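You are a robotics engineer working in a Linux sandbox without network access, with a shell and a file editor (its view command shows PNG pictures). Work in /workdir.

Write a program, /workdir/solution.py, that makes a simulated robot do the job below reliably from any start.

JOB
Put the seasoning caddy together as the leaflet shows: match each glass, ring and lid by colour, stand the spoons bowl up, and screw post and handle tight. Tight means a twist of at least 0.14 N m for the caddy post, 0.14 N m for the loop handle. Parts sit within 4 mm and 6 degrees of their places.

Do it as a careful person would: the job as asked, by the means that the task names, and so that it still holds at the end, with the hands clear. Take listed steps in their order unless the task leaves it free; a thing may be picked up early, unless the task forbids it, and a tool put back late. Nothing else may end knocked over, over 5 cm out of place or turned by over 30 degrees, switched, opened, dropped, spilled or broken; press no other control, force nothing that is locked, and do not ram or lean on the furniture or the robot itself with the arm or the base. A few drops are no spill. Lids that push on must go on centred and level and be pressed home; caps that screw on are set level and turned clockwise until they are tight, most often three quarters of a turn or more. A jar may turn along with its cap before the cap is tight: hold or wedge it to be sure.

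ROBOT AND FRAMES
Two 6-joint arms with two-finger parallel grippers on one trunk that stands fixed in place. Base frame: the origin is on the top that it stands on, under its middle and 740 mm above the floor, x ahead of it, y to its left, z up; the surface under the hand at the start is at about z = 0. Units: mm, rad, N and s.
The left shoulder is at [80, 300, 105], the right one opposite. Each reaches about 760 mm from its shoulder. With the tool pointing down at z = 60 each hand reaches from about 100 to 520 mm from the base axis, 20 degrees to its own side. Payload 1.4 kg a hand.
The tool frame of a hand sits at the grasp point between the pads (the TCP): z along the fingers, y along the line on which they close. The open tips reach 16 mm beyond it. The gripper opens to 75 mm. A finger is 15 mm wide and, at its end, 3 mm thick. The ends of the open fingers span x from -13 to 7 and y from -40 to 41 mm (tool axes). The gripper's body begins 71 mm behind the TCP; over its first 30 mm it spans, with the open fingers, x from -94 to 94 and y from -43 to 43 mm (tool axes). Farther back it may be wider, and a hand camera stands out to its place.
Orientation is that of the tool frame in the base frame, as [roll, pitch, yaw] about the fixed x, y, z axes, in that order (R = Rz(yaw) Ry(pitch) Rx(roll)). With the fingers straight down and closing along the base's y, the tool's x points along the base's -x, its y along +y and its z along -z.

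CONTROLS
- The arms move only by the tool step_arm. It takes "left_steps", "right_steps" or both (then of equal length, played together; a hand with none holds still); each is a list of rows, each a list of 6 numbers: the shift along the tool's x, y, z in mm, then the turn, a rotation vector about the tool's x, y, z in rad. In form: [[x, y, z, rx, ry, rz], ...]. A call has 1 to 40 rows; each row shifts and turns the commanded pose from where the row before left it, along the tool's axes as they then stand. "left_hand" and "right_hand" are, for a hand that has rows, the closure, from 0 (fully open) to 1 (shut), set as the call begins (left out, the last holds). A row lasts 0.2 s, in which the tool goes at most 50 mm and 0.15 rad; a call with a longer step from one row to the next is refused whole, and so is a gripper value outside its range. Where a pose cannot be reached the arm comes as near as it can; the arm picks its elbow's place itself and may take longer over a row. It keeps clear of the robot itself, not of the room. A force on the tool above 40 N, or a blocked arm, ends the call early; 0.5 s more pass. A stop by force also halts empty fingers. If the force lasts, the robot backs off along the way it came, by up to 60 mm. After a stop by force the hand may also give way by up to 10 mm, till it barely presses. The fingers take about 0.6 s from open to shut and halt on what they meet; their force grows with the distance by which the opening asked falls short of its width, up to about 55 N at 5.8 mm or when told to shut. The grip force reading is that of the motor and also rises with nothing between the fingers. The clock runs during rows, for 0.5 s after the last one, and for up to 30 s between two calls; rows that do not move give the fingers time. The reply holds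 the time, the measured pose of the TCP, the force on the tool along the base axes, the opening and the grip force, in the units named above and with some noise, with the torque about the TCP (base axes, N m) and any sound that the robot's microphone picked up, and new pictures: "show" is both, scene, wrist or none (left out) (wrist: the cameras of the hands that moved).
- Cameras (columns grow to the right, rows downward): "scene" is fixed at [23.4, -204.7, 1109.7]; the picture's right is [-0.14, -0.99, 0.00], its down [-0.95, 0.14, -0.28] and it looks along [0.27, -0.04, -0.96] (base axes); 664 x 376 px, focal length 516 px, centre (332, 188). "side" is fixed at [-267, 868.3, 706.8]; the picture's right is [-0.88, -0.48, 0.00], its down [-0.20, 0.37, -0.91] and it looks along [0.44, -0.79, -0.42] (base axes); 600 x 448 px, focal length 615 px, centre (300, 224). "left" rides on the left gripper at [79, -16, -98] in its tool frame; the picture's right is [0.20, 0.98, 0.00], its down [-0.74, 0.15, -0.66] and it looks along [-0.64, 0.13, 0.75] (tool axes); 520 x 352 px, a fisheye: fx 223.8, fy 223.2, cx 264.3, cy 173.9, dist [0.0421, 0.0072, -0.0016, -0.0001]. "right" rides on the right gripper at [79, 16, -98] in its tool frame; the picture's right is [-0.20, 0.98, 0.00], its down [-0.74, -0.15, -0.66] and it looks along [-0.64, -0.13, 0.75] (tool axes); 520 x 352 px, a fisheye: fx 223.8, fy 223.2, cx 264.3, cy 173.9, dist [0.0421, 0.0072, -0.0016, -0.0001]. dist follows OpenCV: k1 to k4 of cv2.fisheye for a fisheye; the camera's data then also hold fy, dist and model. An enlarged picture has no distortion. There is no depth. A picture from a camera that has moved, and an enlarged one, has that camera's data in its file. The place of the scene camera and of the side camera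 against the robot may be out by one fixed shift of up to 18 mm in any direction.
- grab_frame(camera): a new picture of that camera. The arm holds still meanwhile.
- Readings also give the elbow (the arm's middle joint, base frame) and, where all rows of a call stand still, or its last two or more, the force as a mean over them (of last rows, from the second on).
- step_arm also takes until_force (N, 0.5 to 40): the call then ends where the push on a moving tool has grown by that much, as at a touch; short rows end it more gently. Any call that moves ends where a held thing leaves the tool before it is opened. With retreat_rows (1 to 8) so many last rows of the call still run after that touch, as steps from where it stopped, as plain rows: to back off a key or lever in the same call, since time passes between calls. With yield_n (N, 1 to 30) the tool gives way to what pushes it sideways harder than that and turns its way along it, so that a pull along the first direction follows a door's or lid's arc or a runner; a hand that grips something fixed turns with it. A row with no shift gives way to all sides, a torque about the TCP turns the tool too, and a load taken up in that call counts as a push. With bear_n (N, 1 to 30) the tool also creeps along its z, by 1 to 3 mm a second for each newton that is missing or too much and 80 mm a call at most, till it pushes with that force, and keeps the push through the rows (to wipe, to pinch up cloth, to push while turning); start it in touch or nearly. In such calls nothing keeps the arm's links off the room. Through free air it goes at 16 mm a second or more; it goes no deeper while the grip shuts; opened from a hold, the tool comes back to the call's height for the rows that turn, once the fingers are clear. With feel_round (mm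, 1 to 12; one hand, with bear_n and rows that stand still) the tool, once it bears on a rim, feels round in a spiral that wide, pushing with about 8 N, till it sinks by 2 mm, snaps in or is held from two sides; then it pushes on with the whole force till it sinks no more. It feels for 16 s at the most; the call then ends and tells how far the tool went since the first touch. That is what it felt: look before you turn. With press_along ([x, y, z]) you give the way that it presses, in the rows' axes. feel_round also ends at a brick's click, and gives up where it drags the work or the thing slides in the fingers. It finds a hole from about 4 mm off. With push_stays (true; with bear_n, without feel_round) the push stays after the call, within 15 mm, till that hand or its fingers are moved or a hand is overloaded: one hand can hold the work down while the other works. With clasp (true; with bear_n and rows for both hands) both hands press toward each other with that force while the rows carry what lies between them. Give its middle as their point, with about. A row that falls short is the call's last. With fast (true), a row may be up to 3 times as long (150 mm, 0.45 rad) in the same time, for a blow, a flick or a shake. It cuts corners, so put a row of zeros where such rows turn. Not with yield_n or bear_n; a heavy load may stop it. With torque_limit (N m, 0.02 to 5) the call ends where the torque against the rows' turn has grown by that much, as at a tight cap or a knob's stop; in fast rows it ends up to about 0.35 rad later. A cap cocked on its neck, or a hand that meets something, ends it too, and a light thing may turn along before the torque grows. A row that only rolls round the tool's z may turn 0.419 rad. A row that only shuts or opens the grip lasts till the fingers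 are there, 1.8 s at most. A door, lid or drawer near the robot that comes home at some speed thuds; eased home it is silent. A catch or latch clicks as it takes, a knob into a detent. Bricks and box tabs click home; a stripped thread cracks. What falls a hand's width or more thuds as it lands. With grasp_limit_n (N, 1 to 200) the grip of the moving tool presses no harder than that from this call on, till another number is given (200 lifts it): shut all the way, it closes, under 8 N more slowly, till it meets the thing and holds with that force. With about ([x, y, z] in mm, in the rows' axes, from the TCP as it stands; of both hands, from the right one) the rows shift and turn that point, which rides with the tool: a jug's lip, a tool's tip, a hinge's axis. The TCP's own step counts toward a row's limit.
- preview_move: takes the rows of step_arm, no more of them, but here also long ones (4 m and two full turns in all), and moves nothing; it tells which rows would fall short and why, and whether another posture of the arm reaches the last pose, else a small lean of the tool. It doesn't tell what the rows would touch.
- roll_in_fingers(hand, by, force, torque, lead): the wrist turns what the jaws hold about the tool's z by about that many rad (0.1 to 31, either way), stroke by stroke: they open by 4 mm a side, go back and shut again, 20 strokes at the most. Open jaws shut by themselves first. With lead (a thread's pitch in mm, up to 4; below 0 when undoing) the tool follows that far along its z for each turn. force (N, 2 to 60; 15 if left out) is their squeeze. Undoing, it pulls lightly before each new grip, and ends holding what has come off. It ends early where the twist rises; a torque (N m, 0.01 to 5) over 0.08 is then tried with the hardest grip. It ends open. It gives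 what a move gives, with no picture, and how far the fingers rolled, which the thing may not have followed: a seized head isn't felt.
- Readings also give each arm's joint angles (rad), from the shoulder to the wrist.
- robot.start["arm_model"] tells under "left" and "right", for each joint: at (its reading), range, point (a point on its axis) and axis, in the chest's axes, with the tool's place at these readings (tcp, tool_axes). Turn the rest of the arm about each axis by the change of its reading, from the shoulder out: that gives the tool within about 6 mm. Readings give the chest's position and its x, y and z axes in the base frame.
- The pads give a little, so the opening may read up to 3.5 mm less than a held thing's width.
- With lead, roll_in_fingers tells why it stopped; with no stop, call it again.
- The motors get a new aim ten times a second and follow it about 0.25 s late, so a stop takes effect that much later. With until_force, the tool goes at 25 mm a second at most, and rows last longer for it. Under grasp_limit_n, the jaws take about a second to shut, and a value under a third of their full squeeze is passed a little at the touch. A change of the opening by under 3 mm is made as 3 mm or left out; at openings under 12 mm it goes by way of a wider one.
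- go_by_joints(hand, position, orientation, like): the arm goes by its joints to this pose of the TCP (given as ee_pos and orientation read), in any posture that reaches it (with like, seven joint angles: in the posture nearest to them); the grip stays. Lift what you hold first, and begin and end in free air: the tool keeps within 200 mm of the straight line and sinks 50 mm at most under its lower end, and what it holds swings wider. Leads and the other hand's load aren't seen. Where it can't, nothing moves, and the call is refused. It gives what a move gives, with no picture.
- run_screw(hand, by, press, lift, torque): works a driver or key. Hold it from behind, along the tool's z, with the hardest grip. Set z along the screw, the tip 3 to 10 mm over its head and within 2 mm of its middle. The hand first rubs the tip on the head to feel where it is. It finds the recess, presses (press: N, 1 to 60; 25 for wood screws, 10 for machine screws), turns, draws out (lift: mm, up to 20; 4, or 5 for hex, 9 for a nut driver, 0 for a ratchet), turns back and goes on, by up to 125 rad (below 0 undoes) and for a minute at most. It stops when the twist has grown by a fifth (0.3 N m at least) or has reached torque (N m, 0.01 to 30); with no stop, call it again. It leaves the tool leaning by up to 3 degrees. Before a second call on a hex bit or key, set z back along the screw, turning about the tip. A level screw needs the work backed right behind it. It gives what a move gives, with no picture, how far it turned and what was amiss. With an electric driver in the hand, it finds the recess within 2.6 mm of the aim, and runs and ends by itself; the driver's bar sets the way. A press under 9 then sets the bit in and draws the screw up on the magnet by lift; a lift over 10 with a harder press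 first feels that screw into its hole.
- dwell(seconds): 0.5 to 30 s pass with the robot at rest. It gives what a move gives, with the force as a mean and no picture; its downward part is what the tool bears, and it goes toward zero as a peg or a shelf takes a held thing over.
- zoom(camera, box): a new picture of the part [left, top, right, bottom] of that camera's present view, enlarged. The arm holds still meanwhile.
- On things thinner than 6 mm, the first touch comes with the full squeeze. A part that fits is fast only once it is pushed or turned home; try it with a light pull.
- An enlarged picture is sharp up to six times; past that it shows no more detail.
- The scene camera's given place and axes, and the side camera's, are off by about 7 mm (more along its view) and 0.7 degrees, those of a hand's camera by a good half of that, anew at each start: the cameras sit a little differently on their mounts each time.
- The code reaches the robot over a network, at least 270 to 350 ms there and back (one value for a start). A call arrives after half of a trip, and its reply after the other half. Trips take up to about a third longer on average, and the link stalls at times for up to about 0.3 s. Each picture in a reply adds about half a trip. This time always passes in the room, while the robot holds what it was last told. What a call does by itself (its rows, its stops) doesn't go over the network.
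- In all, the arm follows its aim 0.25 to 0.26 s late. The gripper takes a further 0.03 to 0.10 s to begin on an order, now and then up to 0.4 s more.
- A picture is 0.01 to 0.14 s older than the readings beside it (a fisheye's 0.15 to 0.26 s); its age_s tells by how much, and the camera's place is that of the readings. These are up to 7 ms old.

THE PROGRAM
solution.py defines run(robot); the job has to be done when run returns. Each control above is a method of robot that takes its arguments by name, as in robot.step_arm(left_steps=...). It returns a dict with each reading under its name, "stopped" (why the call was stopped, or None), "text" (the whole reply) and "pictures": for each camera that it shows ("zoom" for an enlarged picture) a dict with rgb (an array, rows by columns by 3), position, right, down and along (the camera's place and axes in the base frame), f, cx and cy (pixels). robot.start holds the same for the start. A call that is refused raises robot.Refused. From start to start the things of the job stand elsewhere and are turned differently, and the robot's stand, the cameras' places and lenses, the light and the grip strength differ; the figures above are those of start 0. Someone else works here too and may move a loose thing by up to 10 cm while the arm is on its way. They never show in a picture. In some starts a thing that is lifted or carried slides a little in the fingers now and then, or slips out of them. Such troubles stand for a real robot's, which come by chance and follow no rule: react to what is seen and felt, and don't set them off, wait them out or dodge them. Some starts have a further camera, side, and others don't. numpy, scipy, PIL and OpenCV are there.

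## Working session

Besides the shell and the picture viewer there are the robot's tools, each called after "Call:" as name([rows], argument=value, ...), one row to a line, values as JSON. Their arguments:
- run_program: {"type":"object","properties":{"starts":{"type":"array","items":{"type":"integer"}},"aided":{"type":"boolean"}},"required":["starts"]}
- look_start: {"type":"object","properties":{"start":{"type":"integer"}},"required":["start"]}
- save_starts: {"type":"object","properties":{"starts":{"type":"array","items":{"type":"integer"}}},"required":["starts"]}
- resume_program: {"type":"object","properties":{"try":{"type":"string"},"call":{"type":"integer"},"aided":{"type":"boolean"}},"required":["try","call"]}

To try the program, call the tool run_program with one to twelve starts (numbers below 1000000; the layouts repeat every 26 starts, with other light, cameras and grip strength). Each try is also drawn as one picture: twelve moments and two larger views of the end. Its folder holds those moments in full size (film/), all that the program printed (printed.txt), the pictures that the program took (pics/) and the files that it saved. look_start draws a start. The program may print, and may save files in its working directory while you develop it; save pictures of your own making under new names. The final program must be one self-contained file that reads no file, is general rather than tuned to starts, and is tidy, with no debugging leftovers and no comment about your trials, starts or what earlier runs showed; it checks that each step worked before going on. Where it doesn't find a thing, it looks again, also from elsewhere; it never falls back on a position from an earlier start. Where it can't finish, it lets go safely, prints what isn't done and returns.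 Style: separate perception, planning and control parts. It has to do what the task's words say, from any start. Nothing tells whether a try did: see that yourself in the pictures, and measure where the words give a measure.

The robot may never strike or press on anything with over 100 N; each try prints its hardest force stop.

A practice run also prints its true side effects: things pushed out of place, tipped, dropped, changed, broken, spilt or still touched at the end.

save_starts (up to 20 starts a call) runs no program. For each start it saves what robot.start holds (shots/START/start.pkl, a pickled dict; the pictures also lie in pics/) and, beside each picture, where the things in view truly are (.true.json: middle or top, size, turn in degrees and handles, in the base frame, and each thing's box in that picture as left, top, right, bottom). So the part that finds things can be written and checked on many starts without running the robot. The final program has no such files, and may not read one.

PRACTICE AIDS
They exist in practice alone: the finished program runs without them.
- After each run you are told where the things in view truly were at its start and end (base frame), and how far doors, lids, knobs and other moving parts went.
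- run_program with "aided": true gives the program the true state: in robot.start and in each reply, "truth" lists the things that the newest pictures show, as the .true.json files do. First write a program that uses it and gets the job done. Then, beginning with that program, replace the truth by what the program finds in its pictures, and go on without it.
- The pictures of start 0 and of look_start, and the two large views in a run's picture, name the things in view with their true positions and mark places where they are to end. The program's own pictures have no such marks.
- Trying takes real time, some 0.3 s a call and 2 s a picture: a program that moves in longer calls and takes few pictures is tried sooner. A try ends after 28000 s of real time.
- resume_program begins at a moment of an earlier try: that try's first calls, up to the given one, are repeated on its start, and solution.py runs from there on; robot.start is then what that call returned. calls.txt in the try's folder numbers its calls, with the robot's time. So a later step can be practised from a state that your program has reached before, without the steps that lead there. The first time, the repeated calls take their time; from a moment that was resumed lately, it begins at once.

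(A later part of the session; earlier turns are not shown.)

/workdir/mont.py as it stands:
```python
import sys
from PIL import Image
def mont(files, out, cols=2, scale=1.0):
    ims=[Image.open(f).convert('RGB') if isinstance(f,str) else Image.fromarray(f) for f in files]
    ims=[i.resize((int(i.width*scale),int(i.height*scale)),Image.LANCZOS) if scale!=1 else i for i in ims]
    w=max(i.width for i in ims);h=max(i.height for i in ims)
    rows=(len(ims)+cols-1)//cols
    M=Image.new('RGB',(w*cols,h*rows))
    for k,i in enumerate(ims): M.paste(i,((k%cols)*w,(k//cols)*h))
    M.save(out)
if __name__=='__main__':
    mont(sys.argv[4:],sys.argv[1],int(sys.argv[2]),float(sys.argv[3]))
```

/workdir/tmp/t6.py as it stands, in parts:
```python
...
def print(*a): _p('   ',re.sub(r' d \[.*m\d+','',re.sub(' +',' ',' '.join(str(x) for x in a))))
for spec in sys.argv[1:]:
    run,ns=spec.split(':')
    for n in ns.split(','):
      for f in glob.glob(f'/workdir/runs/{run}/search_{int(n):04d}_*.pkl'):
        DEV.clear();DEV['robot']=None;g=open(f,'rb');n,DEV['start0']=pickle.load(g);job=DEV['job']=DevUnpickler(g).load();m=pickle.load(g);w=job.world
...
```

```bash
cd /workdir && sed -n 533,730p runs/030_start28/log.txt | grep -v -E "measure (left|right) (foot|.* lid|spoon rack): ok" | sed -E 's/ +/ /g; s/\[ /[/g; s/ \]/]/g; s/measure //; s/ok q/q/' | cut -c1-190 | head -110
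```

```text
== checkpoint 11 spoon 4 at call 488, clock 1148.4, real 1654
pick spoon 4 right [0 0 65] 8.7 290 35 10.2
 [492] right spoon 4: q 0.75 0.80 d [0.3 -0.1 0.] [0.5 2.7 -1.8] m0 slant 1.3 T[491 -316 63] y-87 t0 err[4.2 -4.3 -0.4]
 [494] right spoon 4: q 0.73 0.66 d [-0.1 0.5 -0.] [-0.1 -0.3 0.4] m0 slant 0.8 T[491 -316 63] y-87 t0 err[4.2 -4.5 -0.4]
grip error [0.68 0.19 1.57 0.01 0. 0.]
width 7.2 43.1
 [498] right spoon 4: q 0.94 d [-0.3 -0.1 -0.5] [0.4 -0.1 -0.8] m1 slant 0.8 T[492 -316 106] y-84 t0 err[4.4 -3.7 -0.9]
 [501] right ring frame: q 0.75 d [-1. 0.1 1.2] [0.1 0. -0.2] m9 slant 0.5 T[346 16 42] y-96 t0 err[6.5 -5.1 -0.2]
 [501] right spoon 4: q 0.74 0.83 d [12.5 1.5 3.2] [1.4 9.3 -0.9] m3 slant 9.0 T[351 98 123] y0 t2 err[11.1 -5.2 1.1]
offset [12.18 17.52 47.28] slant 9.0 force [1.1, 2.9, 0.8]
 [503] right ring frame: q 0.78 d [-0.4 -0. 0.3] [0.2 -0. -0.3] m5 slant 0.5 T[346 16 42] y-96 t0 err[6.5 -5. -0.1]
 [503] right spoon 4: q 0.85 d [-0.1 0.4 -0.1] [-0.1 1.5 0.1] m2 slant 2.1 T[349 78 117] y1 t9 err[8.7 -5.4 0.7]
offset [0.75 -1.44 40.22] slant 2.1 force [-0.2, -0.9, -0.4]
 [505] right ring frame: q 0.81 d [-0.3 -0.1 0.4] [0.2 0.1 -0.3] m3 slant 0.5 T[346 16 42] y-96 t0 err[6.6 -4.9 -0.1]
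 [505] right spoon 4: q 0.91 d [-0.3 0.1 0.1] [0. -0.2 -1.7] m1 slant 0.5 T[350 79 112] y2 t11 err[8.2 -4.6 0.7]
offset [-1.06 -0.76 35.19] slant 0.5 force [1.3, 2.7, 1.5]
 [507] right ring frame: q 0.83 d [-0. -0.1 -0.] [0.1 0.1 -0.2] m2 slant 0.5 T[346 16 42] y-96 t0 err[6.6 -4.9 -0.1]
 [507] right spoon 4: q 0.95 d [-0.5 0.1 0.1] [-0.1 -0. -0.7] m0 slant 0.4 T[350 80 117] y3 t10 err[8. -5.2 1.]
offset [-0.86 0.29 40.51] slant 0.4 force [-1.5, -1.4, -1.7]
 [508] TEXT stopped in row 3 (right hand): the force on the tool changed by as much as was asked; the commanded pose now lies on the row's line, as far along as the tool got
 [509] right ring frame: q 0.79 d [-0.1 0. 0.1] [0.1 -0. -0.2] m1 slant 0.5 T[346 16 42] y-96 t0 err[6.6 -4.9 -0.2]
 [509] right spoon 4: q 0.88 d [-0.2 0. 0.5] [0. -0.2 0.1] m0 slant 0.2 T[350 79 111] y3 t11 err[7.1 -4.8 1.5]
offset [-2.1 -0.57 35.01] slant 0.2 force [-1.0, -0.3, -0.5]
JOLTED spoon 4
 [511] right spoon 4: q 0.88 d [-2.3 -0.2 -0.3] [-0.5 -2.6 -2.2] m4 slant 1.9 T[335 59 186] y3 t10 err[8.4 -5.4 1.5]
 [513] right ring frame: q 0.75 d [0.2 -0.3 -0.3] [0.2 0.1 -0.3] m3 slant 0.5 T[346 16 42] y-96 t0 err[6.6 -4.8 -0.2]
 [513] right spoon 4: q 0.84 d [-1. 0.2 0.2] [-0.1 -0.4 0.1] m2 slant 0.5 T[355 101 128] y6 t9 err[8.2 -6. 1.1]
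offset [0.97 18.74 51.57] slant 0.5 force [-0.4, -0.1, 0.0]
 [516] right ring frame: q 0.76 d [-0.2 0.1 0.2] [0.1 -0. -0.2] m1 slant 0.5 T[346 16 42] y-96 t0 err[6.6 -4.8 -0.2]
 [516] right spoon 4: q 0.86 d [-0.2 -0. 0.3] [0. -0.2 0.1] m0 slant 0.5 T[355 81 118] y6 t8 err[7. -4.8 1.4]
offset [0.39 0.77 41.94] slant 0.5 force [0.2, 0.1, 0.1]
 [517] TEXT stopped in row 5 (right hand): the force on the tool changed by as much as was asked; the commanded pose now lies on the row's line, as far along as the tool got
 [518] right ring frame: q 0.79 d [0. -0. -0.1] [0. 0. -0.2] m1 slant 0.5 T[346 16 42] y-96 t0 err[6.6 -4.8 -0.2]
 [518] right spoon 4: q 0.83 d [-0.4 -0.4 -0.2] [0.2 -0.5 -0.1] m2 slant 0.7 T[355 79 114] y6 t10 err[7. -4.8 0.5]
offset [3.5 -0.28 36.97] slant 0.7 force [-0.8, -1.7, -0.8]
JOLTED spoon 4
 [520] right spoon 4: q 0.89 d [-2.2 -1. -0.2] [0.1 -2.8 0.1] m1 slant 2.7 T[348 70 173] y6 t10 err[8.3 -4.8 0.9]
 [522] right ring frame: q 0.80 d [-0.2 0. 0.2] [0.1 -0. -0.2] m1 slant 0.5 T[346 16 42] y-96 t0 err[6.5 -4.8 -0.2]
 [522] right spoon 4: q 0.85 d [0.6 0.3 0.] [-0. 0.4 0.] m0 slant 1.7 T[349 94 121] y6 t9 err[7.7 -4.7 1.2]
offset [-0.46 13.99 44.66] slant 1.7 force [0.8, 1.0, -0.1]
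 [525] right ring frame: q 0.73 d [0.1 -0. -0.1] [-0. 0. -0.3] m1 slant 0.5 T[346 16 42] y-96 t0 err[7.3 -5.7 -0.2]
 [525] right spoon 4: q 0.87 d [0.2 0.3 -0.6] [-0.1 0.3 0.] m1 slant 0.1 T[347 78 114] y6 t8 err[8.1 -5.2 0.1]
offset [-1.96 -0.11 36.59] slant 0.1 force [-0.8, -1.6, -0.9]
 [527] right ring frame: q 0.72 d [0.1 0.1 -0.1] [-0. 0. -0.3] m3 slant 0.5 T[346 16 42] y-96 t0 err[7.2 -5.6 -0.2]
 [527] right spoon 4: q 0.88 d [-0.1 0.2 0.8] [-0.1 0. 0.1] m2 slant 0.1 T[349 78 116] y6 t8 err[8.2 -5.9 0.9]
offset [0.03 -0.82 39.31] slant 0.1 force [-0.9, -0.5, -0.3]
 [528] TEXT stopped in row 4 (right hand): the force on the tool changed by as much as was asked; the commanded pose now lies on the row's line, as far along as the tool got
 [529] right ring frame: q 0.76 d [0.1 0.1 -0.] [-0. 0. -0.3] m2 slant 0.5 T[346 16 42] y-96 t0 err[7.2 -5.6 -0.2]
 [529] right spoon 4: q 0.93 d [-0.2 -0. -0.3] [-0. -0.2 -0.] m0 slant 0.1 T[349 77 112] y6 t9 err[8. -5.2 0.9]
offset [-2.98 -2.32 35.39] slant 0.1 force [-1.8, -0.4, -1.1]
JOLTED spoon 4
 [531] right spoon 4: q 0.88 d [1. 0.2 0.1] [-0.1 0.8 -0.1] m1 slant 1.0 T[348 77 184] y6 t9 err[9.7 -6.2 0.1]
 [533] right ring frame: q 0.70 d [-0.2 0.2 0.2] [-0. -0. -0.2] m1 slant 0.5 T[346 16 42] y-96 t0 err[7.4 -5.5 -0.2]
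 [533] right spoon 4: q 0.82 d [-0.3 0.1 -0.] [-0. -0.3 0.] m0 slant 0.9 T[362 98 128] y6 t10 err[9.2 -5.3 1.]
offset [5.61 15.72 51.56] slant 0.9 force [2.0, 3.1, 2.6]
 [535] right ring frame: q 0.76 d [0.2 -0. -0.2] [0. 0.1 -0.3] m2 slant 0.5 T[346 16 42] y-96 t0 err[7.4 -5.5 -0.2]
 [535] right spoon 4: q 0.86 d [-0.1 -0.1 -0.3] [0.1 -0.2 -0.] m0 slant 0.3 T[356 82 113] y6 t10 err[8.6 -5.6 0.1]
offset [-0.79 -0.04 35.66] slant 0.3 force [0.5, 0.5, 0.2]
 [536] TEXT stopped in row 5 (right hand): the force on the tool changed by as much as was asked; the commanded pose now lies on the row's line, as far along as the tool got
 [537] right ring frame: q 0.82 d [-0. 0.1 0.1] [-0. 0. -0.3] m2 slant 0.5 T[346 16 42] y-96 t0 err[7.4 -5.5 -0.2]
 [537] right spoon 4: q 0.85 d [-0.3 -0.3 -0.1] [0.1 -0.3 -0.1] m1 slant 0.9 T[357 81 115] y7 t13 err[9.6 -5.3 -0.]
offset [7.4 1.94 37.45] slant 0.9 force [0.0, 0.3, 0.1]
JOLTED spoon 4
 [539] right spoon 4: q 0.84 d [-5.9 -2.5 0.2] [0.5 -5.7 0.4] m2 slant 4.4 T[355 78 179] y7 t12 err[9.3 -5.9 -0.6]
 [541] right ring frame: q 0.84 d [0.1 0. -0.2] [-0. 0.1 -0.3] m2 slant 0.5 T[346 16 42] y-96 t0 err[7.3 -5.5 -0.2]
 [541] right spoon 4: q 0.90 d [-0.7 -0.1 0.2] [-0.1 -0.6 0.] m0 slant 0.9 T[346 97 159] y7 t9 err[9.1 -5.7 0.5]
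offset [-0.53 18.47 81.93] slant 0.9 force [1.0, 1.8, 1.0]
 [544] right ring frame: q 0.78 d [0.2 0.2 -0.1] [-0.1 0.1 -0.6] m11 slant 0.5 T[346 16 42] y-96 t0 err[7.3 -5.5 -0.2]
 [544] right spoon 4: q 0.93 d [-0.1 -0.1 -0.1] [0. -0.1 -0.] m0 slant 0.1 T[347 77 112] y6 t8 err[8.7 -4.9 0.4]
offset [0.81 -0.22 34.86] slant 0.1 force [-0.1, 0.7, -1.0]
 [545] TEXT stopped in row 4 (right hand): the force on the tool changed by as much as was asked; the commanded pose now lies on the row's line, as far along as the tool got
 [546] right ring frame: q 0.74 d [0.2 0.2 -0.1] [-0.1 0.1 -0.6] m11 slant 0.5 T[346 16 42] y-96 t0 err[7.3 -5.4 -0.2]
 [546] right spoon 4: q 0.88 d [-0.3 -0.2 0.3] [0. -0.3 -0.] m1 slant 0.2 T[347 77 110] y6 t9 err[8.5 -5.4 0.3]
offset [-4.36 -2.56 32.82] slant 0.2 force [0.8, -0.1, 0.1]
JOLTED spoon 4
Trouble: the spoon 4 does not go into its place.
 [550] right ring frame: q 0.79 d [0.6 0.3 -0.3] [-0.1 0.1 -0.7] m17 slant 0.5 T[346 16 42] y-96 t0 err[7.3 -5.3 -0.2]
 [550] right spoon 4: q 0.90 d [-2.3 0.2 0.1] [-0. -2. 0.1] m2 slant 2.5 T[352 98 123] y-9 t9 err[9. -4.8 0.1]
offset [-1.35 18.06 45.58] slant 2.5 force [0.7, 1.4, 0.3]
 [553] right ring frame: q 0.51 d [0.4 0.1 -0.3] [0. -0. -0.7] m13 slant 0.5 T[346 16 42] y-97 t0 err[7.3 -5.3 -0.2]
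 [553] right spoon 4: q 0.87 d [-0.3 0.2 0.3] [-0.1 -0.2 0.1] m1 slant 0.4 T[352 80 116] y-9 t8 err[8.9 -5.4 -0.2]
offset [0.99 0.57 38.23] slant 0.4 force [-0.3, -1.5, -1.2]
 [554] TEXT stopped in row 4 (right hand): the force on the tool changed by as much as was asked; the commanded pose now lies on the row's line, as far along as the tool got
 [555] right ring frame: q 0.53 d [0.2 0.2 -0.1] [0.1 -0. -0.6] m11 slant 0.5 T[346 16 42] y-97 t0 err[7.4 -5.3 -0.2]
 [555] right spoon 4: q 0.80 d [-0.3 0.1 0.2] [-0.1 -0.2 0.] m0 slant 0.4 T[352 79 112] y-9 t8 err[9. -4.6 -0.1]
offset [1.14 0.3 34.36] slant 0.4 force [0.0, -0.9, -0.7]
JOLTED spoon 4
 [557] right spoon 4: q 0.75 0.80 d [7. -0. -10.1] [0.1 4.5 0.4] m5 slant 5.2 T[352 79 184] y-9 t8 err[12. -4.9 -10.9]
```

```bash
cd /workdir && cat devhooks.py | head -120; ls runs/030_start28/v05[0-5]*.jpg | tr '\n' ' '
```

```text
# ---------------- dev hooks (not part of the final program) ----------------
import pickle, time, os, sys, traceback
np.set_printoptions(precision=2, suppress=True, linewidth=200)
class DevRobot:
    def __init__(s, robot): s.r=robot; s.start=robot.start; s.Refused=robot.Refused; s.n=0; s.truth={}; s.last=robot.start; s.clock=0
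    def __getattr__(s, name):
        f=getattr(s.r,name)
        def call(**kw):
            t0=time.time();cpu=t0-DEV.get('t1',t0);s.n+=1; r=f(**kw); s.last=r; c0=s.clock; s.clock=r.get('clock',s.clock);DEV['t1']=time.time()
            for h in HANDS:
                if h+'_steps' in kw or kw.get('hand')==h:
                    a=DEV['job'].arms[h];rd=read_pose(r,h)
                    info=f"{h} rows {len(kw.get(h+'_steps',[]))} { {k:v for k,v in kw.items() if 'steps' not in k} } pos {rd[:3,3]} lag {rd[:3,3]-a.command[:3,3]} F {r[h+'_contact_force']} M {r[h+'_wrist_torque']} open {r[h+'_opening']}";break
            else: info=kw.get('camera','')
            if name=='step_arm':
                with open('steps.pkl','ab') as g: pickle.dump(dict(n=s.n,hand=h,kw=kw,before=a.command,payload=a.tool.payload,bearing=a.bearing,reply={k:v for k,v in r.items() if k not in('pictures','truth')}),g)
            with open('trace.txt','a') as g: g.write(f"{s.n} {name} clock {s.clock} dt {s.clock-c0:.1f} real {DEV['t1']-t0:.1f} cpu {cpu:.1f} {info}\n")
            for line in r.get('text','').split('\n'):
                if not line.startswith(('left_','right_','clock','chest','truth')) and 'joints allow' not in line and name not in ('zoom','grab_frame'): print(f'   [{s.n}] TEXT',line[:300])
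            for k in r:
                if 'sound' in k or 'heard' in k or 'micro' in k: print(f'   [{s.n}] SOUND',k,r[k])
            s.note(r)
            return r
        return call
    def note(s,r):
        if 'truth' in r and r.get('pictures'): s.truth=r['truth']
DEV={}
def dev_overlay(view,items,others):
    im=view.rgb.copy()
    for shape,pose in items:
        e=visible_edges(view,shape,pose,[o for o in others if o[0] is not shape],5)
        if not len(e.points): continue
        o,w=match_edges(view,e,1.3)
        for p,ww,oo in zip(e.pixels,w,o): cv2.circle(im,tuple(int(v) for v in p*16-8),11,(255,0,255) if ww>.06 and abs(oo)<1.3 else (0,0,0),-1,cv2.LINE_AA,4)
    return im
def dev_truth(thing):
    alias={'red glass':'chilli','white glass':'sugar','yellow glass':'fish','green glass':'vinegar'}
    n=alias.get(thing.name,thing.name.split()[0] if 'spoon ' in thing.name and 'rack' not in thing.name else thing.name)
    ts=[t for t in DEV['robot'].truth if n in t['name']]
    if not ts: return ''
    half={'foot':40,'ring frame':26,'post':32,'loop handle':39}.get(thing.name,38 if 'glass' in thing.name else 14.5 if 'lid' in thing.name else 57.5)
    c=apply(thing.pose,[0,0,half]);t=min(ts,key=lambda t:norm(c-t['centre']))
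    return f"T{np.array(t['centre']).astype(int)} y{t['yaw']:.0f} t{t['tilt']:.0f} err{(c-t['centre']).round(1)}"
_fit_shape=fit_shape
def fit_shape(view,shape,expected,cov,scene):
    f=_fit_shape(view,shape,expected,cov,scene);DEV.setdefault('fits',[]).append((f,expected,cov,scene,shape));return f
_ca=colour_agreement
def colour_agreement(*a):
    v=_ca(*a);DEV.setdefault('cas',[]).append(v);return v
_ta=background_agreement
def background_agreement(*a):
    v=_ta(*a);DEV.setdefault('tas',[]).append(v);return v
_print=print
def print(*a):
    with open('log.txt','a') as f: _print(*a,file=f)
def dev_wrap(name):
    orig=getattr(World,name)
    def wrapped(self,cam,view,thing,*a):
        DEV['fits']=[];DEV['cas']=[];DEV['tas']=[];before=thing.pose;t0=time.time();ok=orig(self,cam,view,thing,*a);n=DEV['robot'].n
        if DEV['fits']:
            f,exp,cov,scene,shape=max(DEV['fits'],key=lambda x:x[0].quality);d=step_between(exp,f.pose)
            print(f"   [{n}] {name} {cam} {thing.name}: {'ok' if ok else 'NO' if ok is False else 'hid'} q",' '.join('%.2f'%x[0].quality for x in DEV['fits']),*(['c',np.array(DEV['cas']),'a',np.array(DEV['tas'])] if DEV['cas'] else []),'d',(thing.pose[:3,:3]@d[:3]).round(1),(d[3:]/DEG).round(1),'m%.0f'%(d@np.linalg.solve(cov,d)),'slant %.1f'%(slant_of(thing.pose)/DEG),dev_truth(thing))
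            if DEV.get('view') is not view: DEV['view']=view;DEV['im']=view.rgb.copy()
            v=View.__new__(View);v.__dict__=dict(view.__dict__,rgb=DEV['im']);DEV['im']=dev_overlay(v,[(shape,f.pose)],scene)
            cv2.imwrite(f'v{n:04d}.jpg',DEV['im'][::-1,::-1,::-1] if cam in HANDS else DEV['im'][...,::-1],[1,88])
            DEV.setdefault('cases',[]).append(dict(n=n,name=thing.name,cam=cam,ok=ok,lens=vars(view.lens),table=view.table,exp=exp,cov=cov,pose=f.pose,q=f.quality,opening=self.openings.get(cam),mount=self.cameras[cam].local,
                camera=self.cameras[cam].pose,reading=self.tools[cam].reading if cam in HANDS else None,poses={t.name:t.pose for t in self.things if t.found},truth=DEV['robot'].truth))
        else: print(f"   [{n}] {name} {cam} {thing.name}: no candidates")
        return ok
    setattr(World,name,wrapped)
dev_wrap('measure');dev_wrap('search')
class DevPickler(pickle.Pickler):
    def persistent_id(s,o):
        if isinstance(o,DevRobot): return ('robot',)
        if isinstance(o,type) and o.__name__ in globals() and globals()[o.__name__] is o: return ('class',o.__name__)
        if isinstance(o,Shape): return ('shape',[t.name for t in DEV['job'].world.things if t.shape is o][0])
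        if isinstance(o,dict) and 'pictures' in o: return ('reply',{k:v for k,v in o.items() if k!='pictures'})
class DevUnpickler(pickle.Unpickler):
    def persistent_load(s,p):
        if p[0]=='robot': return DEV['robot']
        if p[0]=='class': return globals()[p[1]]
        if p[0]=='reply': return p[1]
        if 'fresh' not in DEV: DEV['fresh']=World(type('R',(),{'start':DEV['start0']})())
        return [t.shape for t in DEV['fresh'].things if t.name==p[1]][0]
def checkpoint(label):
    r=DEV['robot'];print(f'== checkpoint {label} at call {r.n}, clock {r.clock}, real {time.time()-DEV["t0"]:.0f}')
    with open(f'ck_{r.n:04d}.pkl','wb') as f:
        pickle.dump((r.n,DEV['start0']),f);DevPickler(f).dump(DEV['job'])
def dev_begin(robot):
    DEV.clear();DEV['robot']=r=DevRobot(robot);DEV['t0']=time.time();DEV['start0']=robot.start
    if RESUME:
        import io,base64,zlib
        f=io.BytesIO(zlib.decompress(base64.b64decode(RESUME)));r.n,DEV['start0']=pickle.load(f);DEV['job']=DevUnpickler(f).load()
    else: DEV['job']=Job(r)
    return DEV['job']
_search=World.search
def saving_search(w,name,view,thing):
    n=DEV['robot'].n
    if thing.found and DEV.get('save',True) and hasattr(DEV['robot'],'clock'):
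        with open(f'search_{n:04d}_{thing.name.replace(" ","")}.pkl','wb') as f:
            pickle.dump((n,DEV['start0']),f);DevPickler(f).dump(DEV['job'])
            pickle.dump(dict(name=name,thing=thing.name,png=cv2.imencode('.png',view.rgb)[1],lens=vars(view.lens),table=view.table,truth=DEV['robot'].truth),f)
    return _search(w,name,view,thing)
World.search=saving_search
def dev_end():
    pickle.dump(DEV.get('cases',[]),open('cases.pkl','wb'));print('real time %.0f'%(time.time()-DEV['t0']))

def dev_around(cls,name,before=None,after=None):
    orig=getattr(cls,name)
    def wrapped(*a,**k):
        if before: before(*a,**k)
        r=orig(*a,**k)
        if after: after(r,*a,**k)
        return r
    setattr(cls,name,wrapped)
def dev_ft(arm): return "force",arm.reply[f"{arm.hand}_contact_force"],"torque",arm.reply[f"{arm.hand}_wrist_torque"]
dev_around(Job,'approach',after=lambda r,j,part,pick:print("grip error",step_between(j.gripping(part,pick),j.arms[pick.hand].pose)))
dev_around(Arm,'close',after=lambda r,arm,force:print("width",r,arm.reply[f"{arm.hand}_finger_force"]))
runs/030_start28/v0501.jpg runs/030_start28/v0503.jpg runs/030_start28/v0505.jpg runs/030_start28/v0507.jpg runs/030_start28/v0509.jpg runs/030_start28/v0511.jpg runs/030_start28/v0513.jpg runs/030_start28/v0516.jpg runs/030_start28/v0518.jpg runs/030_start28/v0520.jpg runs/030_start28/v0522.jpg runs/030_start28/v0525.jpg runs/030_start28/v0527.jpg runs/030_start28/v0529.jpg runs/030_start28/v0531.jpg runs/030_start28/v0533.jpg runs/030_start28/v0535.jpg runs/030_start28/v0537.jpg runs/030_start28/v0539.jpg runs/030_start28/v0541.jpg runs/030_start28/v0544.jpg runs/030_start28/v0546.jpg runs/030_start28/v0550.jpg runs/030_start28/v0553.jpg runs/030_start28/v0555.jpg runs/030_start28/v0557.jpg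 runs/030_start28/v0559.jpg 
```

```bash
cd /workdir && python3 mont.py tmp/m.png 2 1.0 runs/030_start28/v0507.jpg runs/030_start28/v0529.jpg runs/030_start28/v0546.jpg runs/030_start28/v0555.jpg && python3 -c "
import cv2;print(cv2.imread('tmp/m.png').shape)"
```

```text
(1040, 1040, 3)
```

View /workdir/tmp/m.png

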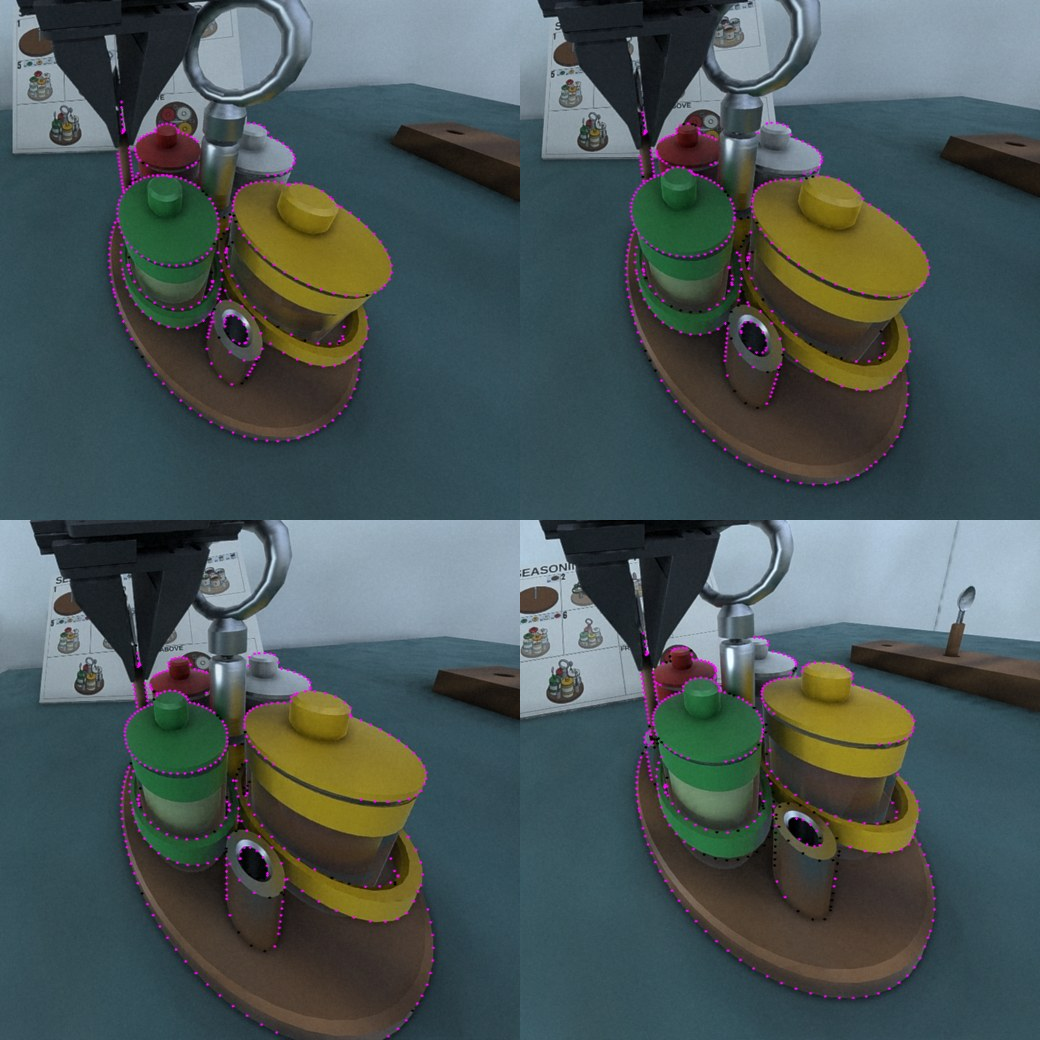

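```bash
cd /workdir && python3 - <<'E'
import cv2,numpy as np
ims=[]
for n in (498,501,503,511):
    im=cv2.imread(f'runs/030_start28/v{n:04d}.jpg');print(im.shape)
    ims.append(im)
cv2.imwrite('tmp/m.png',np.vstack([np.hstack(ims[:2]),np.hstack(ims[2:])]))
E
cat src/30_vision.py | sed -n 1,260p
```

```text
(520, 520, 3)
(520, 520, 3)
(520, 520, 3)
(520, 520, 3)


# ======================================================================================
# Perception: pictures, and models fitted to their edges
# ======================================================================================

def soft(value, width):
    """Smooth step from 0 to 1 where the value passes zero."""
    return 0.5 + 0.5 * np.tanh(value / (2 * width))


def sample(image, pixels):
    pixels = np.asarray(pixels, np.float32) - 0.5
    return cv2.remap(image, pixels, None, cv2.INTER_LINEAR, borderMode=cv2.BORDER_REPLICATE)


def colour_tones(rgb):
    """Redness, blueness and brightness, each as a logarithm."""
    red, green, blue = cv2.split(np.log(rgb + np.float32(8)))
    return np.dstack([red - green, blue - green, green])


def table_tone(rgb, otherwise=(-0.28, 0.0, 4.85)):
    """Colour tone of the blue-green table, which serves as the picture's white balance."""
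    tones = colour_tones(rgb[::3, ::3].astype(np.float32)).reshape(-1, 3)
    table = tones[(tones[:, 0] < -0.12) & (tones[:, 0] > -0.6) & (np.abs(tones[:, 1]) < 0.17)]
    return np.median(table, axis=0) if len(table) > 0.06 * len(tones) else np.array(otherwise)


def material_maps(rgb, table):
    """For each material, how well each pixel's colour fits it."""
    red, blue, bright = cv2.split((colour_tones(rgb) - table).astype(np.float32))
    maps = np.zeros((len(MATERIALS),) + red.shape, np.float32)
    grey = soft(red - 0.12, 0.03) * soft(0.44 - red, 0.04) * soft(0.16 - np.abs(blue), 0.04)
    maps[TABLE] = soft(0.13 - np.abs(red), 0.03) * soft(0.15 - np.abs(blue), 0.04)
    maps[WOOD] = (soft(red - 0.33, 0.04) * soft(1.05 - red, 0.06) * soft(-blue - 0.1, 0.03)
                  * soft(blue + 0.58, 0.05))
    maps[RED] = soft(red - 0.7, 0.1) * soft(blue + 0.2, 0.05)
    maps[GREEN] = soft(0.05 - red, 0.05) * soft(-blue - 0.22, 0.05)
    maps[YELLOW] = soft(red - 0.2, 0.05) * soft(-blue - 0.55, 0.07) * soft(0.8 - red, 0.06)
    maps[WHITE] = maps[STEEL] = maps[SUGAR] = grey * soft(bright - 0.12, 0.07)
    maps[CHILLI] = soft(red - 0.55, 0.05) * soft(-blue - 0.31, 0.03) * soft(-bright - 0.15, 0.07)
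    maps[VINEGAR] = soft(0.33 - red, 0.04) * soft(red + 0.15, 0.06) * soft(-blue - 0.2, 0.04)
    maps[FISH_SAUCE] = (soft(red - 0.34, 0.02) * soft(1.0 - red, 0.06) * soft(blue + 0.31, 0.03)
                        * soft(-bright, 0.07))
    maps[HOLE] = soft(-bright - 0.75, 0.1)
    maps[HAND] = grey * soft(-bright, 0.07)
    return maps


class Lens:
    """Pinhole or fisheye projection from camera axes to pixels."""

    def __init__(self, focal, centre, size, distortion=None):
        self.focal, self.centre = np.array(focal, float), np.array(centre, float)
        self.size, self.distortion = np.array(size), distortion

    @classmethod
    def of(cls, picture):
        return cls((picture["f"], picture.get("fy", picture["f"])), (picture["cx"], picture["cy"]),
                   picture["rgb"].shape[1::-1], picture.get("dist"))

    def project(self, points):
        if self.distortion is None:
            return points[..., :2] / np.maximum(points[..., 2:], 1e-3) * self.focal + self.centre
        across = norm(points[..., :2]) + 1e-9
        angle = np.arctan2(across, points[..., 2])
        bent = angle * np.polyval([*self.distortion[::-1], 1], angle**2)
        return points[..., :2] * (bent / across)[..., None] * self.focal + self.centre

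    def shows(self, pixels, border=3):
        return ((pixels > border) & (pixels < self.size - border)).all(axis=-1)


class View:
    """A picture, prepared for finding edges between materials. table is the table's colour tone,
    up the vertical in camera axes, and settled holds whatever has been brought up to date with it."""

    def __init__(self, rgb, lens, table, up):
        self.rgb, self.lens, self.table, self.up, self.settled = rgb, lens, table, up, set()
        self.smooth = cv2.GaussianBlur(rgb.astype(np.float32), (0, 0), 0.8)
        self.stack = np.vstack(material_maps(self.smooth, table))

    def reduced(self, factor):
        if factor == 1:
            return self
        rgb = cv2.resize(self.rgb, None, fx=1 / factor, fy=1 / factor, interpolation=cv2.INTER_AREA)
        lens = Lens(self.lens.focal / factor, self.lens.centre / factor, rgb.shape[1::-1],
                    self.lens.distortion)
        return View(rgb, lens, self.table, self.up)

    @property
    def maps(self):
        return self.stack.reshape(len(MATERIALS), *self.rgb.shape[:2])

    def _cover(self, mask, points):
        """Clears a mask within the outline of points in camera axes."""
        if len(points) > 2 and points[:, 2].min() > 20:
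            cv2.fillConvexPoly(mask, cv2.convexHull(self.lens.project(points).astype(np.int32)), 0)

    def without(self, scene, clutter=0.0):
        """A copy for seeking, blind to the clutter and to these (shape, pose in camera axes) pairs.
        It takes for possible metal all that is not table and, on those things, all unexpected grey."""
        free, coloured = np.ones((2, *self.rgb.shape[:2]), np.float32) - clutter
        for shape, pose in scene:
            self._cover(free, apply(pose, shape.extent + 3 * unit(shape.extent - shape.centre)))
            for solid in shape.solids:
                self._cover(coloured, apply(pose, solid.grey_points()))
        maps = self.maps * free
        grey = (self.maps[WHITE] + self.maps[HAND]) * cv2.erode(coloured, np.ones((9, 9)))
        maps[MIRROR] = maps[STEEL] = np.maximum(free - maps[TABLE], grey * (1 - free))
        view = copy.copy(self)
        view.stack = np.vstack(maps)
        return view

    def likeness(self, materials, pixels):
        """How much the pixels (one row for each material given) look like that material."""
        pixels = np.clip(pixels, 1, self.lens.size - 1)
        pixels[..., 1] += materials[:, None] * self.lens.size[1]
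        return sample(self.stack, pixels)

    def evidence(self, edges, pixels, reach):
        """Colour contrast across the edges at the pixels (a row for each edge), and the
        agreement, from 0 to 1, of the colours on its two sides with the model."""
        normal = edges.normals[:, None].astype(np.float32)
        pixels = pixels.astype(np.float32)
        contrast = norm(sample(self.smooth, pixels + reach * normal)
                        - sample(self.smooth, pixels - reach * normal))
        before, after = pixels - 2.5 * normal, pixels + 2.5 * normal
        inner = self.likeness(edges.inner, before) * (1 - self.likeness(edges.inner, after))
        outer = self.likeness(edges.outer, after) * (1 - self.likeness(edges.outer, before))
        vague = ((edges.inner >= STEEL) | (edges.inner == edges.outer))[:, None]
        trust = np.where(vague | (edges.outer != TABLE)[:, None], 0.7, 0.25)
        agreement = np.maximum(np.maximum(inner, trust * outer), np.where(vague, 0.3, 0.03))
        return contrast, agreement * self.lens.shows(pixels)


def paste_tile(mosaic, lens, picture):
    """Draws an enlarged picture into a mosaic of the same camera, at the mosaic's brightness."""
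    own = Lens.of(picture)
    scale = lens.focal / own.focal
    matrix = np.c_[np.diag(scale), lens.centre - 0.5 - scale * (own.centre - 0.5)]
    size = tuple(int(side) for side in lens.size)
    tile = cv2.warpAffine(picture["rgb"], matrix, size, borderMode=cv2.BORDER_REPLICATE)
    inside = cv2.warpAffine(np.ones(own.size[::-1], np.float32), matrix, size) > 0.99
    gain = np.median(mosaic[inside]) / max(np.median(tile[inside]), 1)
    mosaic[inside] = np.clip(tile[inside] * gain, 0, 255)


@dataclass
class Edges:
    """Points on a part's visible edges, with the materials on their two sides."""
    points: np.ndarray
    pixels: np.ndarray
    normals: np.ndarray
    inner: np.ndarray
    outer: np.ndarray


def cast_rays(scene, rays):
    """Nearest hit of camera rays on (shape, pose in camera axes) pairs."""
    depth, material = np.full(len(rays), np.inf), np.full(len(rays), TABLE)
    for shape, pose in scene:
        own_depth, own_material = shape.cast(-pose[:3, 3] @ pose[:3, :3], rays @ pose[:3, :3])
        material = np.where(own_depth < depth, own_material, material)
        depth = np.minimum(depth, own_depth)
    return depth, material


def visible_edges(view, shape, pose, scene, spacing=4.0):
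    """The edges that a part at this pose (camera axes) shows among the other things. Seen from
    above, the underside of bare metal mirrors the table and shows none."""
    lens = view.lens
    pixel_size = norm(apply(pose, shape.centre)) / lens.focal[0]
    points, tangents = shape.outline(inverse(pose)[:3, 3], spacing * pixel_size)
    rays = apply(pose, points)
    inside = lens.shows(lens.project(rays)) & (rays[:, 2] > 0)
    points, rays, tangents = points[inside], rays[inside], tangents[inside] @ pose[:3, :3].T
    aside = unit(np.cross(tangents, rays)) * norm(rays)[:, None] / lens.focal[0]
    level = 1 - 0.7 / norm(rays)
    (depth_a, material_a), (depth_b, material_b) = (
        cast_rays([(shape, pose)], rays + sign * aside) for sign in (1, -1))
    flip = depth_a < depth_b
    aside[flip] *= -1
    inner, outer = np.where(flip, material_a, material_b), np.where(flip, material_b, material_a)
    far = np.maximum(depth_a, depth_b)
    keep = np.flatnonzero((far > level) & (inner != outer))
    behind, background = cast_rays(scene, rays[keep] + 2 * aside[keep])
    outer[keep] = np.where(behind < far[keep], background, outer[keep])
    covered = np.minimum(behind, cast_rays(scene, rays[keep] - 2 * aside[keep])[0])
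    mirroring = (np.isin(inner, (STEEL, MIRROR)) & (outer == TABLE)
                 & (unit(aside) @ view.up < -0.4) & (unit(rays) @ view.up < -0.35))
    keep = keep[(covered > level[keep] - 3 / norm(rays[keep])) & ~mirroring[keep]]
    pixels = lens.project(rays[keep])
    normals = unit(lens.project(rays[keep] + 0.01 * tangents[keep]) - pixels) @ [[0, -1], [1, 0]]
    normals *= np.sign(((lens.project(rays[keep] + aside[keep]) - pixels) * normals).sum(1))[:, None]
    return Edges(points[keep], pixels, normals, inner[keep], outer[keep])


def edge_motion(lens, edges, pose):
    """How far each edge moves along its normal for a small step of the part."""
    moved = lens.project(apply(pose @ twist(np.eye(6) * 1e-4), edges.points))
    return ((moved - edges.pixels) * edges.normals).sum(axis=-1).T / 1e-4


@dataclass
class Fit:
    """What one picture says of a part's pose in camera axes.

    quality is the share of the model's edges that were found. information and pull describe
    the measurement alone, as a Gaussian over steps from the fitted pose."""
    pose: np.ndarray
    quality: float = 0.0
    information: np.ndarray = None
    pull: np.ndarray = None


def rough_fit(view, shape, pose, covariance, scene):
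    """Tries many poses drawn from the expected spread and closes in on the best one."""
    random = np.random.default_rng(0)
    root = np.linalg.cholesky(covariance)
    best = np.zeros((1, 6))
    for count, spread in ((5000, 1.5), (2000, 0.35), (1000, 0.12)):
        centre = pose @ twist(root @ best[0])
        edges = visible_edges(view, shape, centre, scene, spacing=3.0)
        if len(edges.points) < 8:
            return centre
        few = random.permutation(len(edges.points))[:110]
        edges = Edges(*(column[few] for column in vars(edges).values()))
        draws = best[random.integers(len(best), size=count)] + spread * random.normal(size=(count, 6))
        draws[:len(best)] = best
        pixels = view.lens.project(apply(pose @ twist(draws @ root.T), edges.points))
        contrast, agreement = view.evidence(edges, pixels.swapaxes(0, 1), 1.5)
        score = (agreement * contrast / (contrast + 25)).mean(axis=0)
        best = draws[np.argsort(0.01 * score.max() * (draws**2).sum(axis=1) - score)[:12]]
    return pose @ twist(root @ best[0])


def match_edges(view, edges, tolerance):
    """Offset along its normal to the picture edge that suits each model edge, and its weight."""
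    offsets = np.arange(-2.5 * tolerance - 1, 2.5 * tolerance + 1.01, 0.5)
    pixels = edges.pixels[:, None] + edges.normals[:, None] * offsets[:, None]
    contrast, agreement = view.evidence(edges, pixels, 0.5)
    before, here, after = contrast[:, :-2], contrast[:, 1:-1], contrast[:, 2:]
    peak = (here >= before) & (here > after)
    exact = offsets[1:-1] + 0.25 * peak * (before - after) / np.minimum(
        before - 2 * here + after, -1e-6)
    weight = peak * agreement[:, 1:-1] * here / (here + 12) * np.exp(-0.5 * (exact / tolerance)**2)
    rows, best = np.arange(len(weight)), weight.argmax(axis=1)
    return exact[rows, best], weight[rows, best]


def fit_shape(view, shape, expected, covariance, scene):
    """Fits a part's model to the picture, near its expected pose (camera axes).

    A seventh unknown swells the outline evenly, so that blur does not pass for nearness."""
    edges = visible_edges(view, shape, expected, scene)
    if len(edges.points) < 12:
        return Fit(expected)
    motion = edge_motion(view.lens, edges, expected)
```

View /workdir/tmp/m.png

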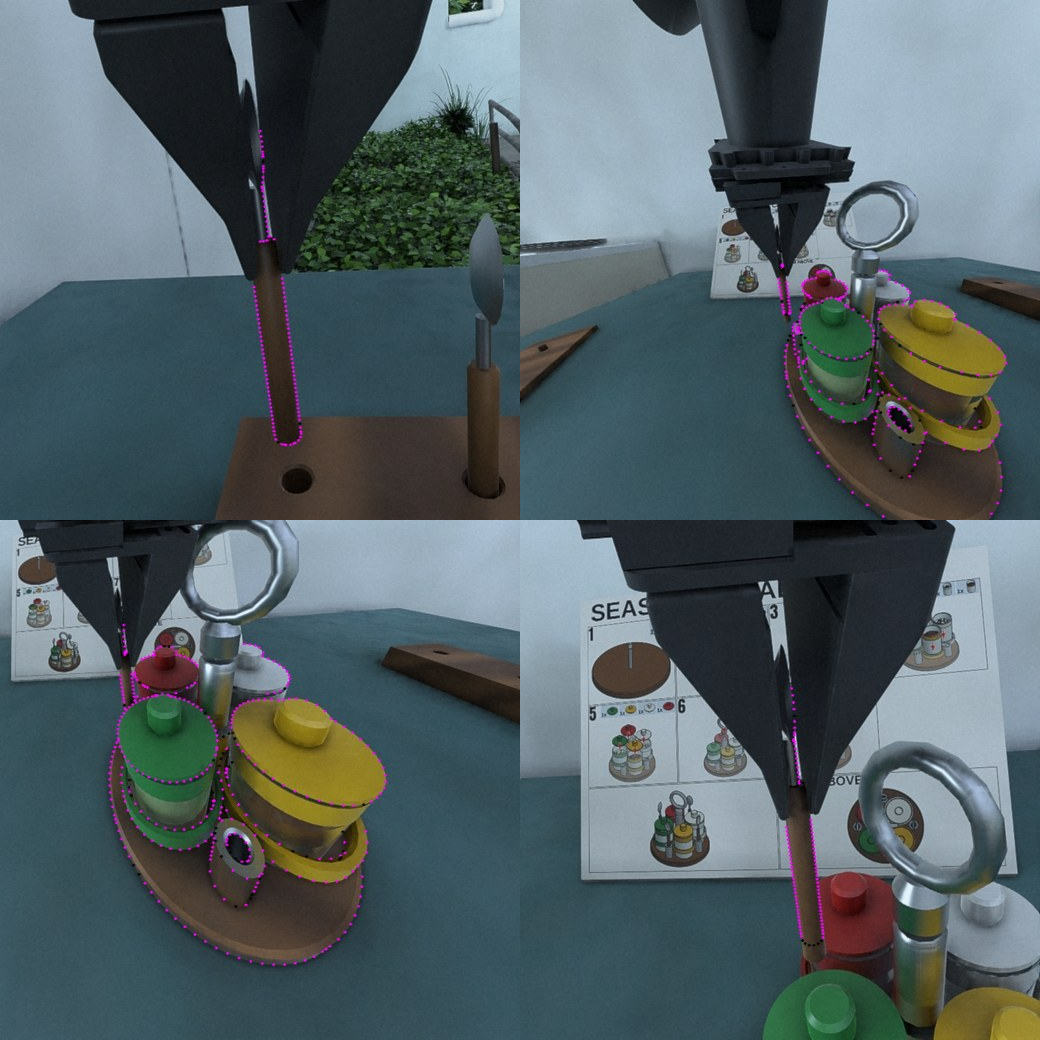

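```bash
cd /workdir && f(){ sed -n "$2,$3p" runs/030_start$1/log.txt | grep -v -E "measure (left|right|scene) (foot|.* lid|spoon rack|ring frame|stand|leaflet): ok|TEXT stopped in row . .(right|left) hand.: the force on the tool changed|^offset" | sed -E 's/ +/ /g; s/\[ /[/g; s/ \]/]/g; s/measure //; s/ok q/q/' | cut -c1-150; }; f 28 726 900 | head -75
```

```text
JOLTED spoon 4
 [557] right spoon 4: q 0.75 0.80 d [7. -0. -10.1] [0.1 4.5 0.4] m5 slant 5.2 T[352 79 184] y-9 t8 err[12. -4.9 -10.9]
 [559] right spoon 4: q 0.91 d [-0.7 0.2 -1.4] [-0.2 -1.6 0.6] m2 slant 1.2 T[353 99 152] y-9 t12 err[12.9 -5.5 -12.8]
 [561] right spoon 4: q 0.83 d [0.1 0.1 -0.9] [-0.1 -0.5 0.4] m1 slant 0.5 T[352 79 125] y-10 t10 err[11.8 -4.9 -12.2]
 [563] right spoon 4: q 0.89 d [-0.6 -0.1 0.6] [0. -0.1 0.3] m0 slant 0.1 T[352 79 111] y-10 t11 err[12. -4.7 -12.3]
 [567] right spoon 4: NO q 0.25 0.37 d [1.6 4.2 -0.4] [-4. 0.9 7.1] m5 slant 0.5 T[372 119 4] y67 t90 err[-11.8 -44.9 73.5]
Trouble: the spoon 4 is not seen where it should be.
 [579] left spoon 4: NO q 0.28 0.30 d [-0.8 2.4 0.1] [5.4 -4.4 -45.8] m4 slant 0.5 T[372 119 4] y67 t90 err[-11.2 -44.9 73.6]
 [581] left spoon 4: NO q 0.26 0.32 d [-0.4 -1.8 -1.7] [-7.2 8.2 -58.9] m6 slant 0.5 T[372 119 4] y67 t90 err[-11.1 -44.8 73.6]
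 [585] right spoon 4: hid q 0.00 d [-0. -0. 0.] [0. -0. -0.] m0 slant 0.6 T[372 119 4] y67 t90 err[-11.1 -44.8 73.6]
 [592] search scene spoon 4: q 0.45 0.63 0.56 0.38 0.63 0.91 0.91 0.48 0.35 0.91 0.91 0.66 0.66 0.13 0.00 0.43 0.53 0.22 c [0.11 0.84 0.76 0.83 0.07 0
 [594] search left spoon 4: q 0.12 0.82 0.82 0.45 0.63 0.62 0.63 0.52 0.81 0.10 0.11 0.42 0.38 c [0.16 0.84 0.38 0.37 0.83 0.37 0.03 0.41] a [0.73 0.8
 [596] left spoon 4: q 0.69 0.73 d [2.7 6.8 2.8] [1.2 -1.7 1.7] m2 slant 90.7 T[372 119 4] y67 t90 err[8.7 -5. -0.2]
pick spoon 3 right [0 0 65] 8.7 291 35 10.0
 [600] right spoon 3: q 0.72 0.72 d [-0.3 1.5 -0.6] [0.9 -1.1 -0.6] m1 slant 0.9 T[431 -319 63] y-87 t0 err[4.6 -4.1 -0.6]
 [602] right spoon 3: q 0.78 d [0.4 0.4 -0.] [-0.3 -0.2 0.8] m1 slant 0.7 T[431 -319 63] y-87 t0 err[4.7 -4.3 -0.6]
grip error [-0.36 1.93 0.98 -0. -0. 0.01]
width 7.2 43.4
 [607] right spoon 3: q 0.87 d [0.2 0.3 0.1] [-0.1 -0.3 -0.5] m0 slant 0.8 T[433 -320 103] y-76 t2 err[4.9 -3.2 -0.7]
 [610] right spoon 3: q 0.93 d [1.1 0.5 -0.6] [-0.1 0.7 0.1] m1 slant 1.2 T[356 96 127] y5 t2 err[8.1 -5.4 -0.3]
 [613] right spoon 3: q 0.93 d [1.4 0.8 0.3] [-0.3 1. 0.] m3 slant 0.2 T[353 79 117] y5 t1 err[8. -4.8 -0.2]
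 [615] right spoon 3: q 0.75 0.00 d [0.1 0. -0.1] [0. -0. -0.] m0 slant 0.2 T[353 79 92] y5 t1 err[7.1 -5.3 0.7]
 [618] right spoon 3: q 0.75 0.79 d [1. -0.3 -0.2] [-0. -0.1 -7.6] m0 slant 1.2 T[354 79 78] y5 t0 err[7.3 -4.8 -0.3]
== checkpoint 12 spoon 4 at call 618, clock 1454.8, real 2129
pick spoon 2 right [0 0 65] 8.7 273 25 9.0
 [621] right spoon 2: q 0.80 d [1. 0.6 0.] [-0.3 -0.4 -1.4] m1 slant 0.3 T[372 -322 63] y-87 t0 err[3.8 -5.6 -0.6]
 [623] right spoon 2: q 0.79 d [0.2 -0.2 -0.3] [0.2 0.5 -0.6] m1 slant 0.2 T[372 -322 63] y-87 t0 err[3.9 -5.5 -0.6]
grip error [0.47 1.13 0.28 -0.01 -0. 0.]
width 7.2 45.7
 [628] right spoon 2: q 0.87 d [-1. -0. 0.2] [0.6 0.5 1.4] m4 slant 1.2 T[373 -322 102] y-86 t1 err[4.4 -4.5 -0.4]
 [631] right spoon 2: q 0.76 0.84 d [5.5 6.8 2.9] [1.6 8. 1.6] m3 slant 8.8 T[430 3 140] y61 t1 err[9. -4.3 -1.2]
 [633] right spoon 2: q 0.90 d [0.3 0.9 -0.2] [-0.2 0.7 0.9] m1 slant 0.3 T[406 9 117] y60 t7 err[10.5 -5.6 -1.]
 [636] right spoon 2: q 0.90 d [0.3 1.1 0.3] [-0.3 1.2 -0.3] m2 slant 0.6 T[408 7 118] y60 t6 err[10.5 -5.2 -1.]
 [639] right spoon 2: q 0.88 d [0.4 1.4 -0.2] [-0.3 1.2 0.2] m2 slant 0.8 T[408 6 113] y60 t6 err[10.2 -5.1 -1.4]
 [642] right spoon 2: q 0.87 d [-0.1 -0.1 0.3] [-0.1 0.1 -0.] m0 slant 0.4 T[406 7 121] y60 t6 err[10.2 -5.4 -1.2]
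 [644] right spoon 2: q 0.86 d [-0.1 0. -0.1] [-0.1 -0.2 0.3] m0 slant 0.6 T[406 7 112] y60 t7 err[9.9 -5.5 -1.]
JOLTED spoon 2
 [646] right spoon 2: q 0.65 0.72 d [2.6 2.4 5.8] [1.8 6. 0.5] m3 slant 11.7 T[396 -2 177] y61 t1 err[9.4 -6.5 3.2]
 [648] right spoon 2: q 0.79 d [-0.2 0. -0.3] [0.1 0.4 -0.1] m1 slant 6.3 T[410 -12 135] y60 t5 err[7.4 -5.5 2.9]
Trouble: the spoon 2 cannot be held upright over its place.
Trouble: there is no place for the spoon 2.
Trouble: there is no place for the spoon 2.
Trouble: there is no place for the spoon 2.
Trouble: there is no place for the spoon 2.
Trouble: there is no place for the spoon 2.
Trouble: there is no place for the spoon 2.
FAILED the spoon 2 could not be fitted
Trouble: there is no place for the spoon 2.
Trouble: there is no place for the spoon 2.
Trouble: there is no place for the spoon 2.
== checkpoint 13 spoon 4 at call 672, clock 1555.5, real 2282
```

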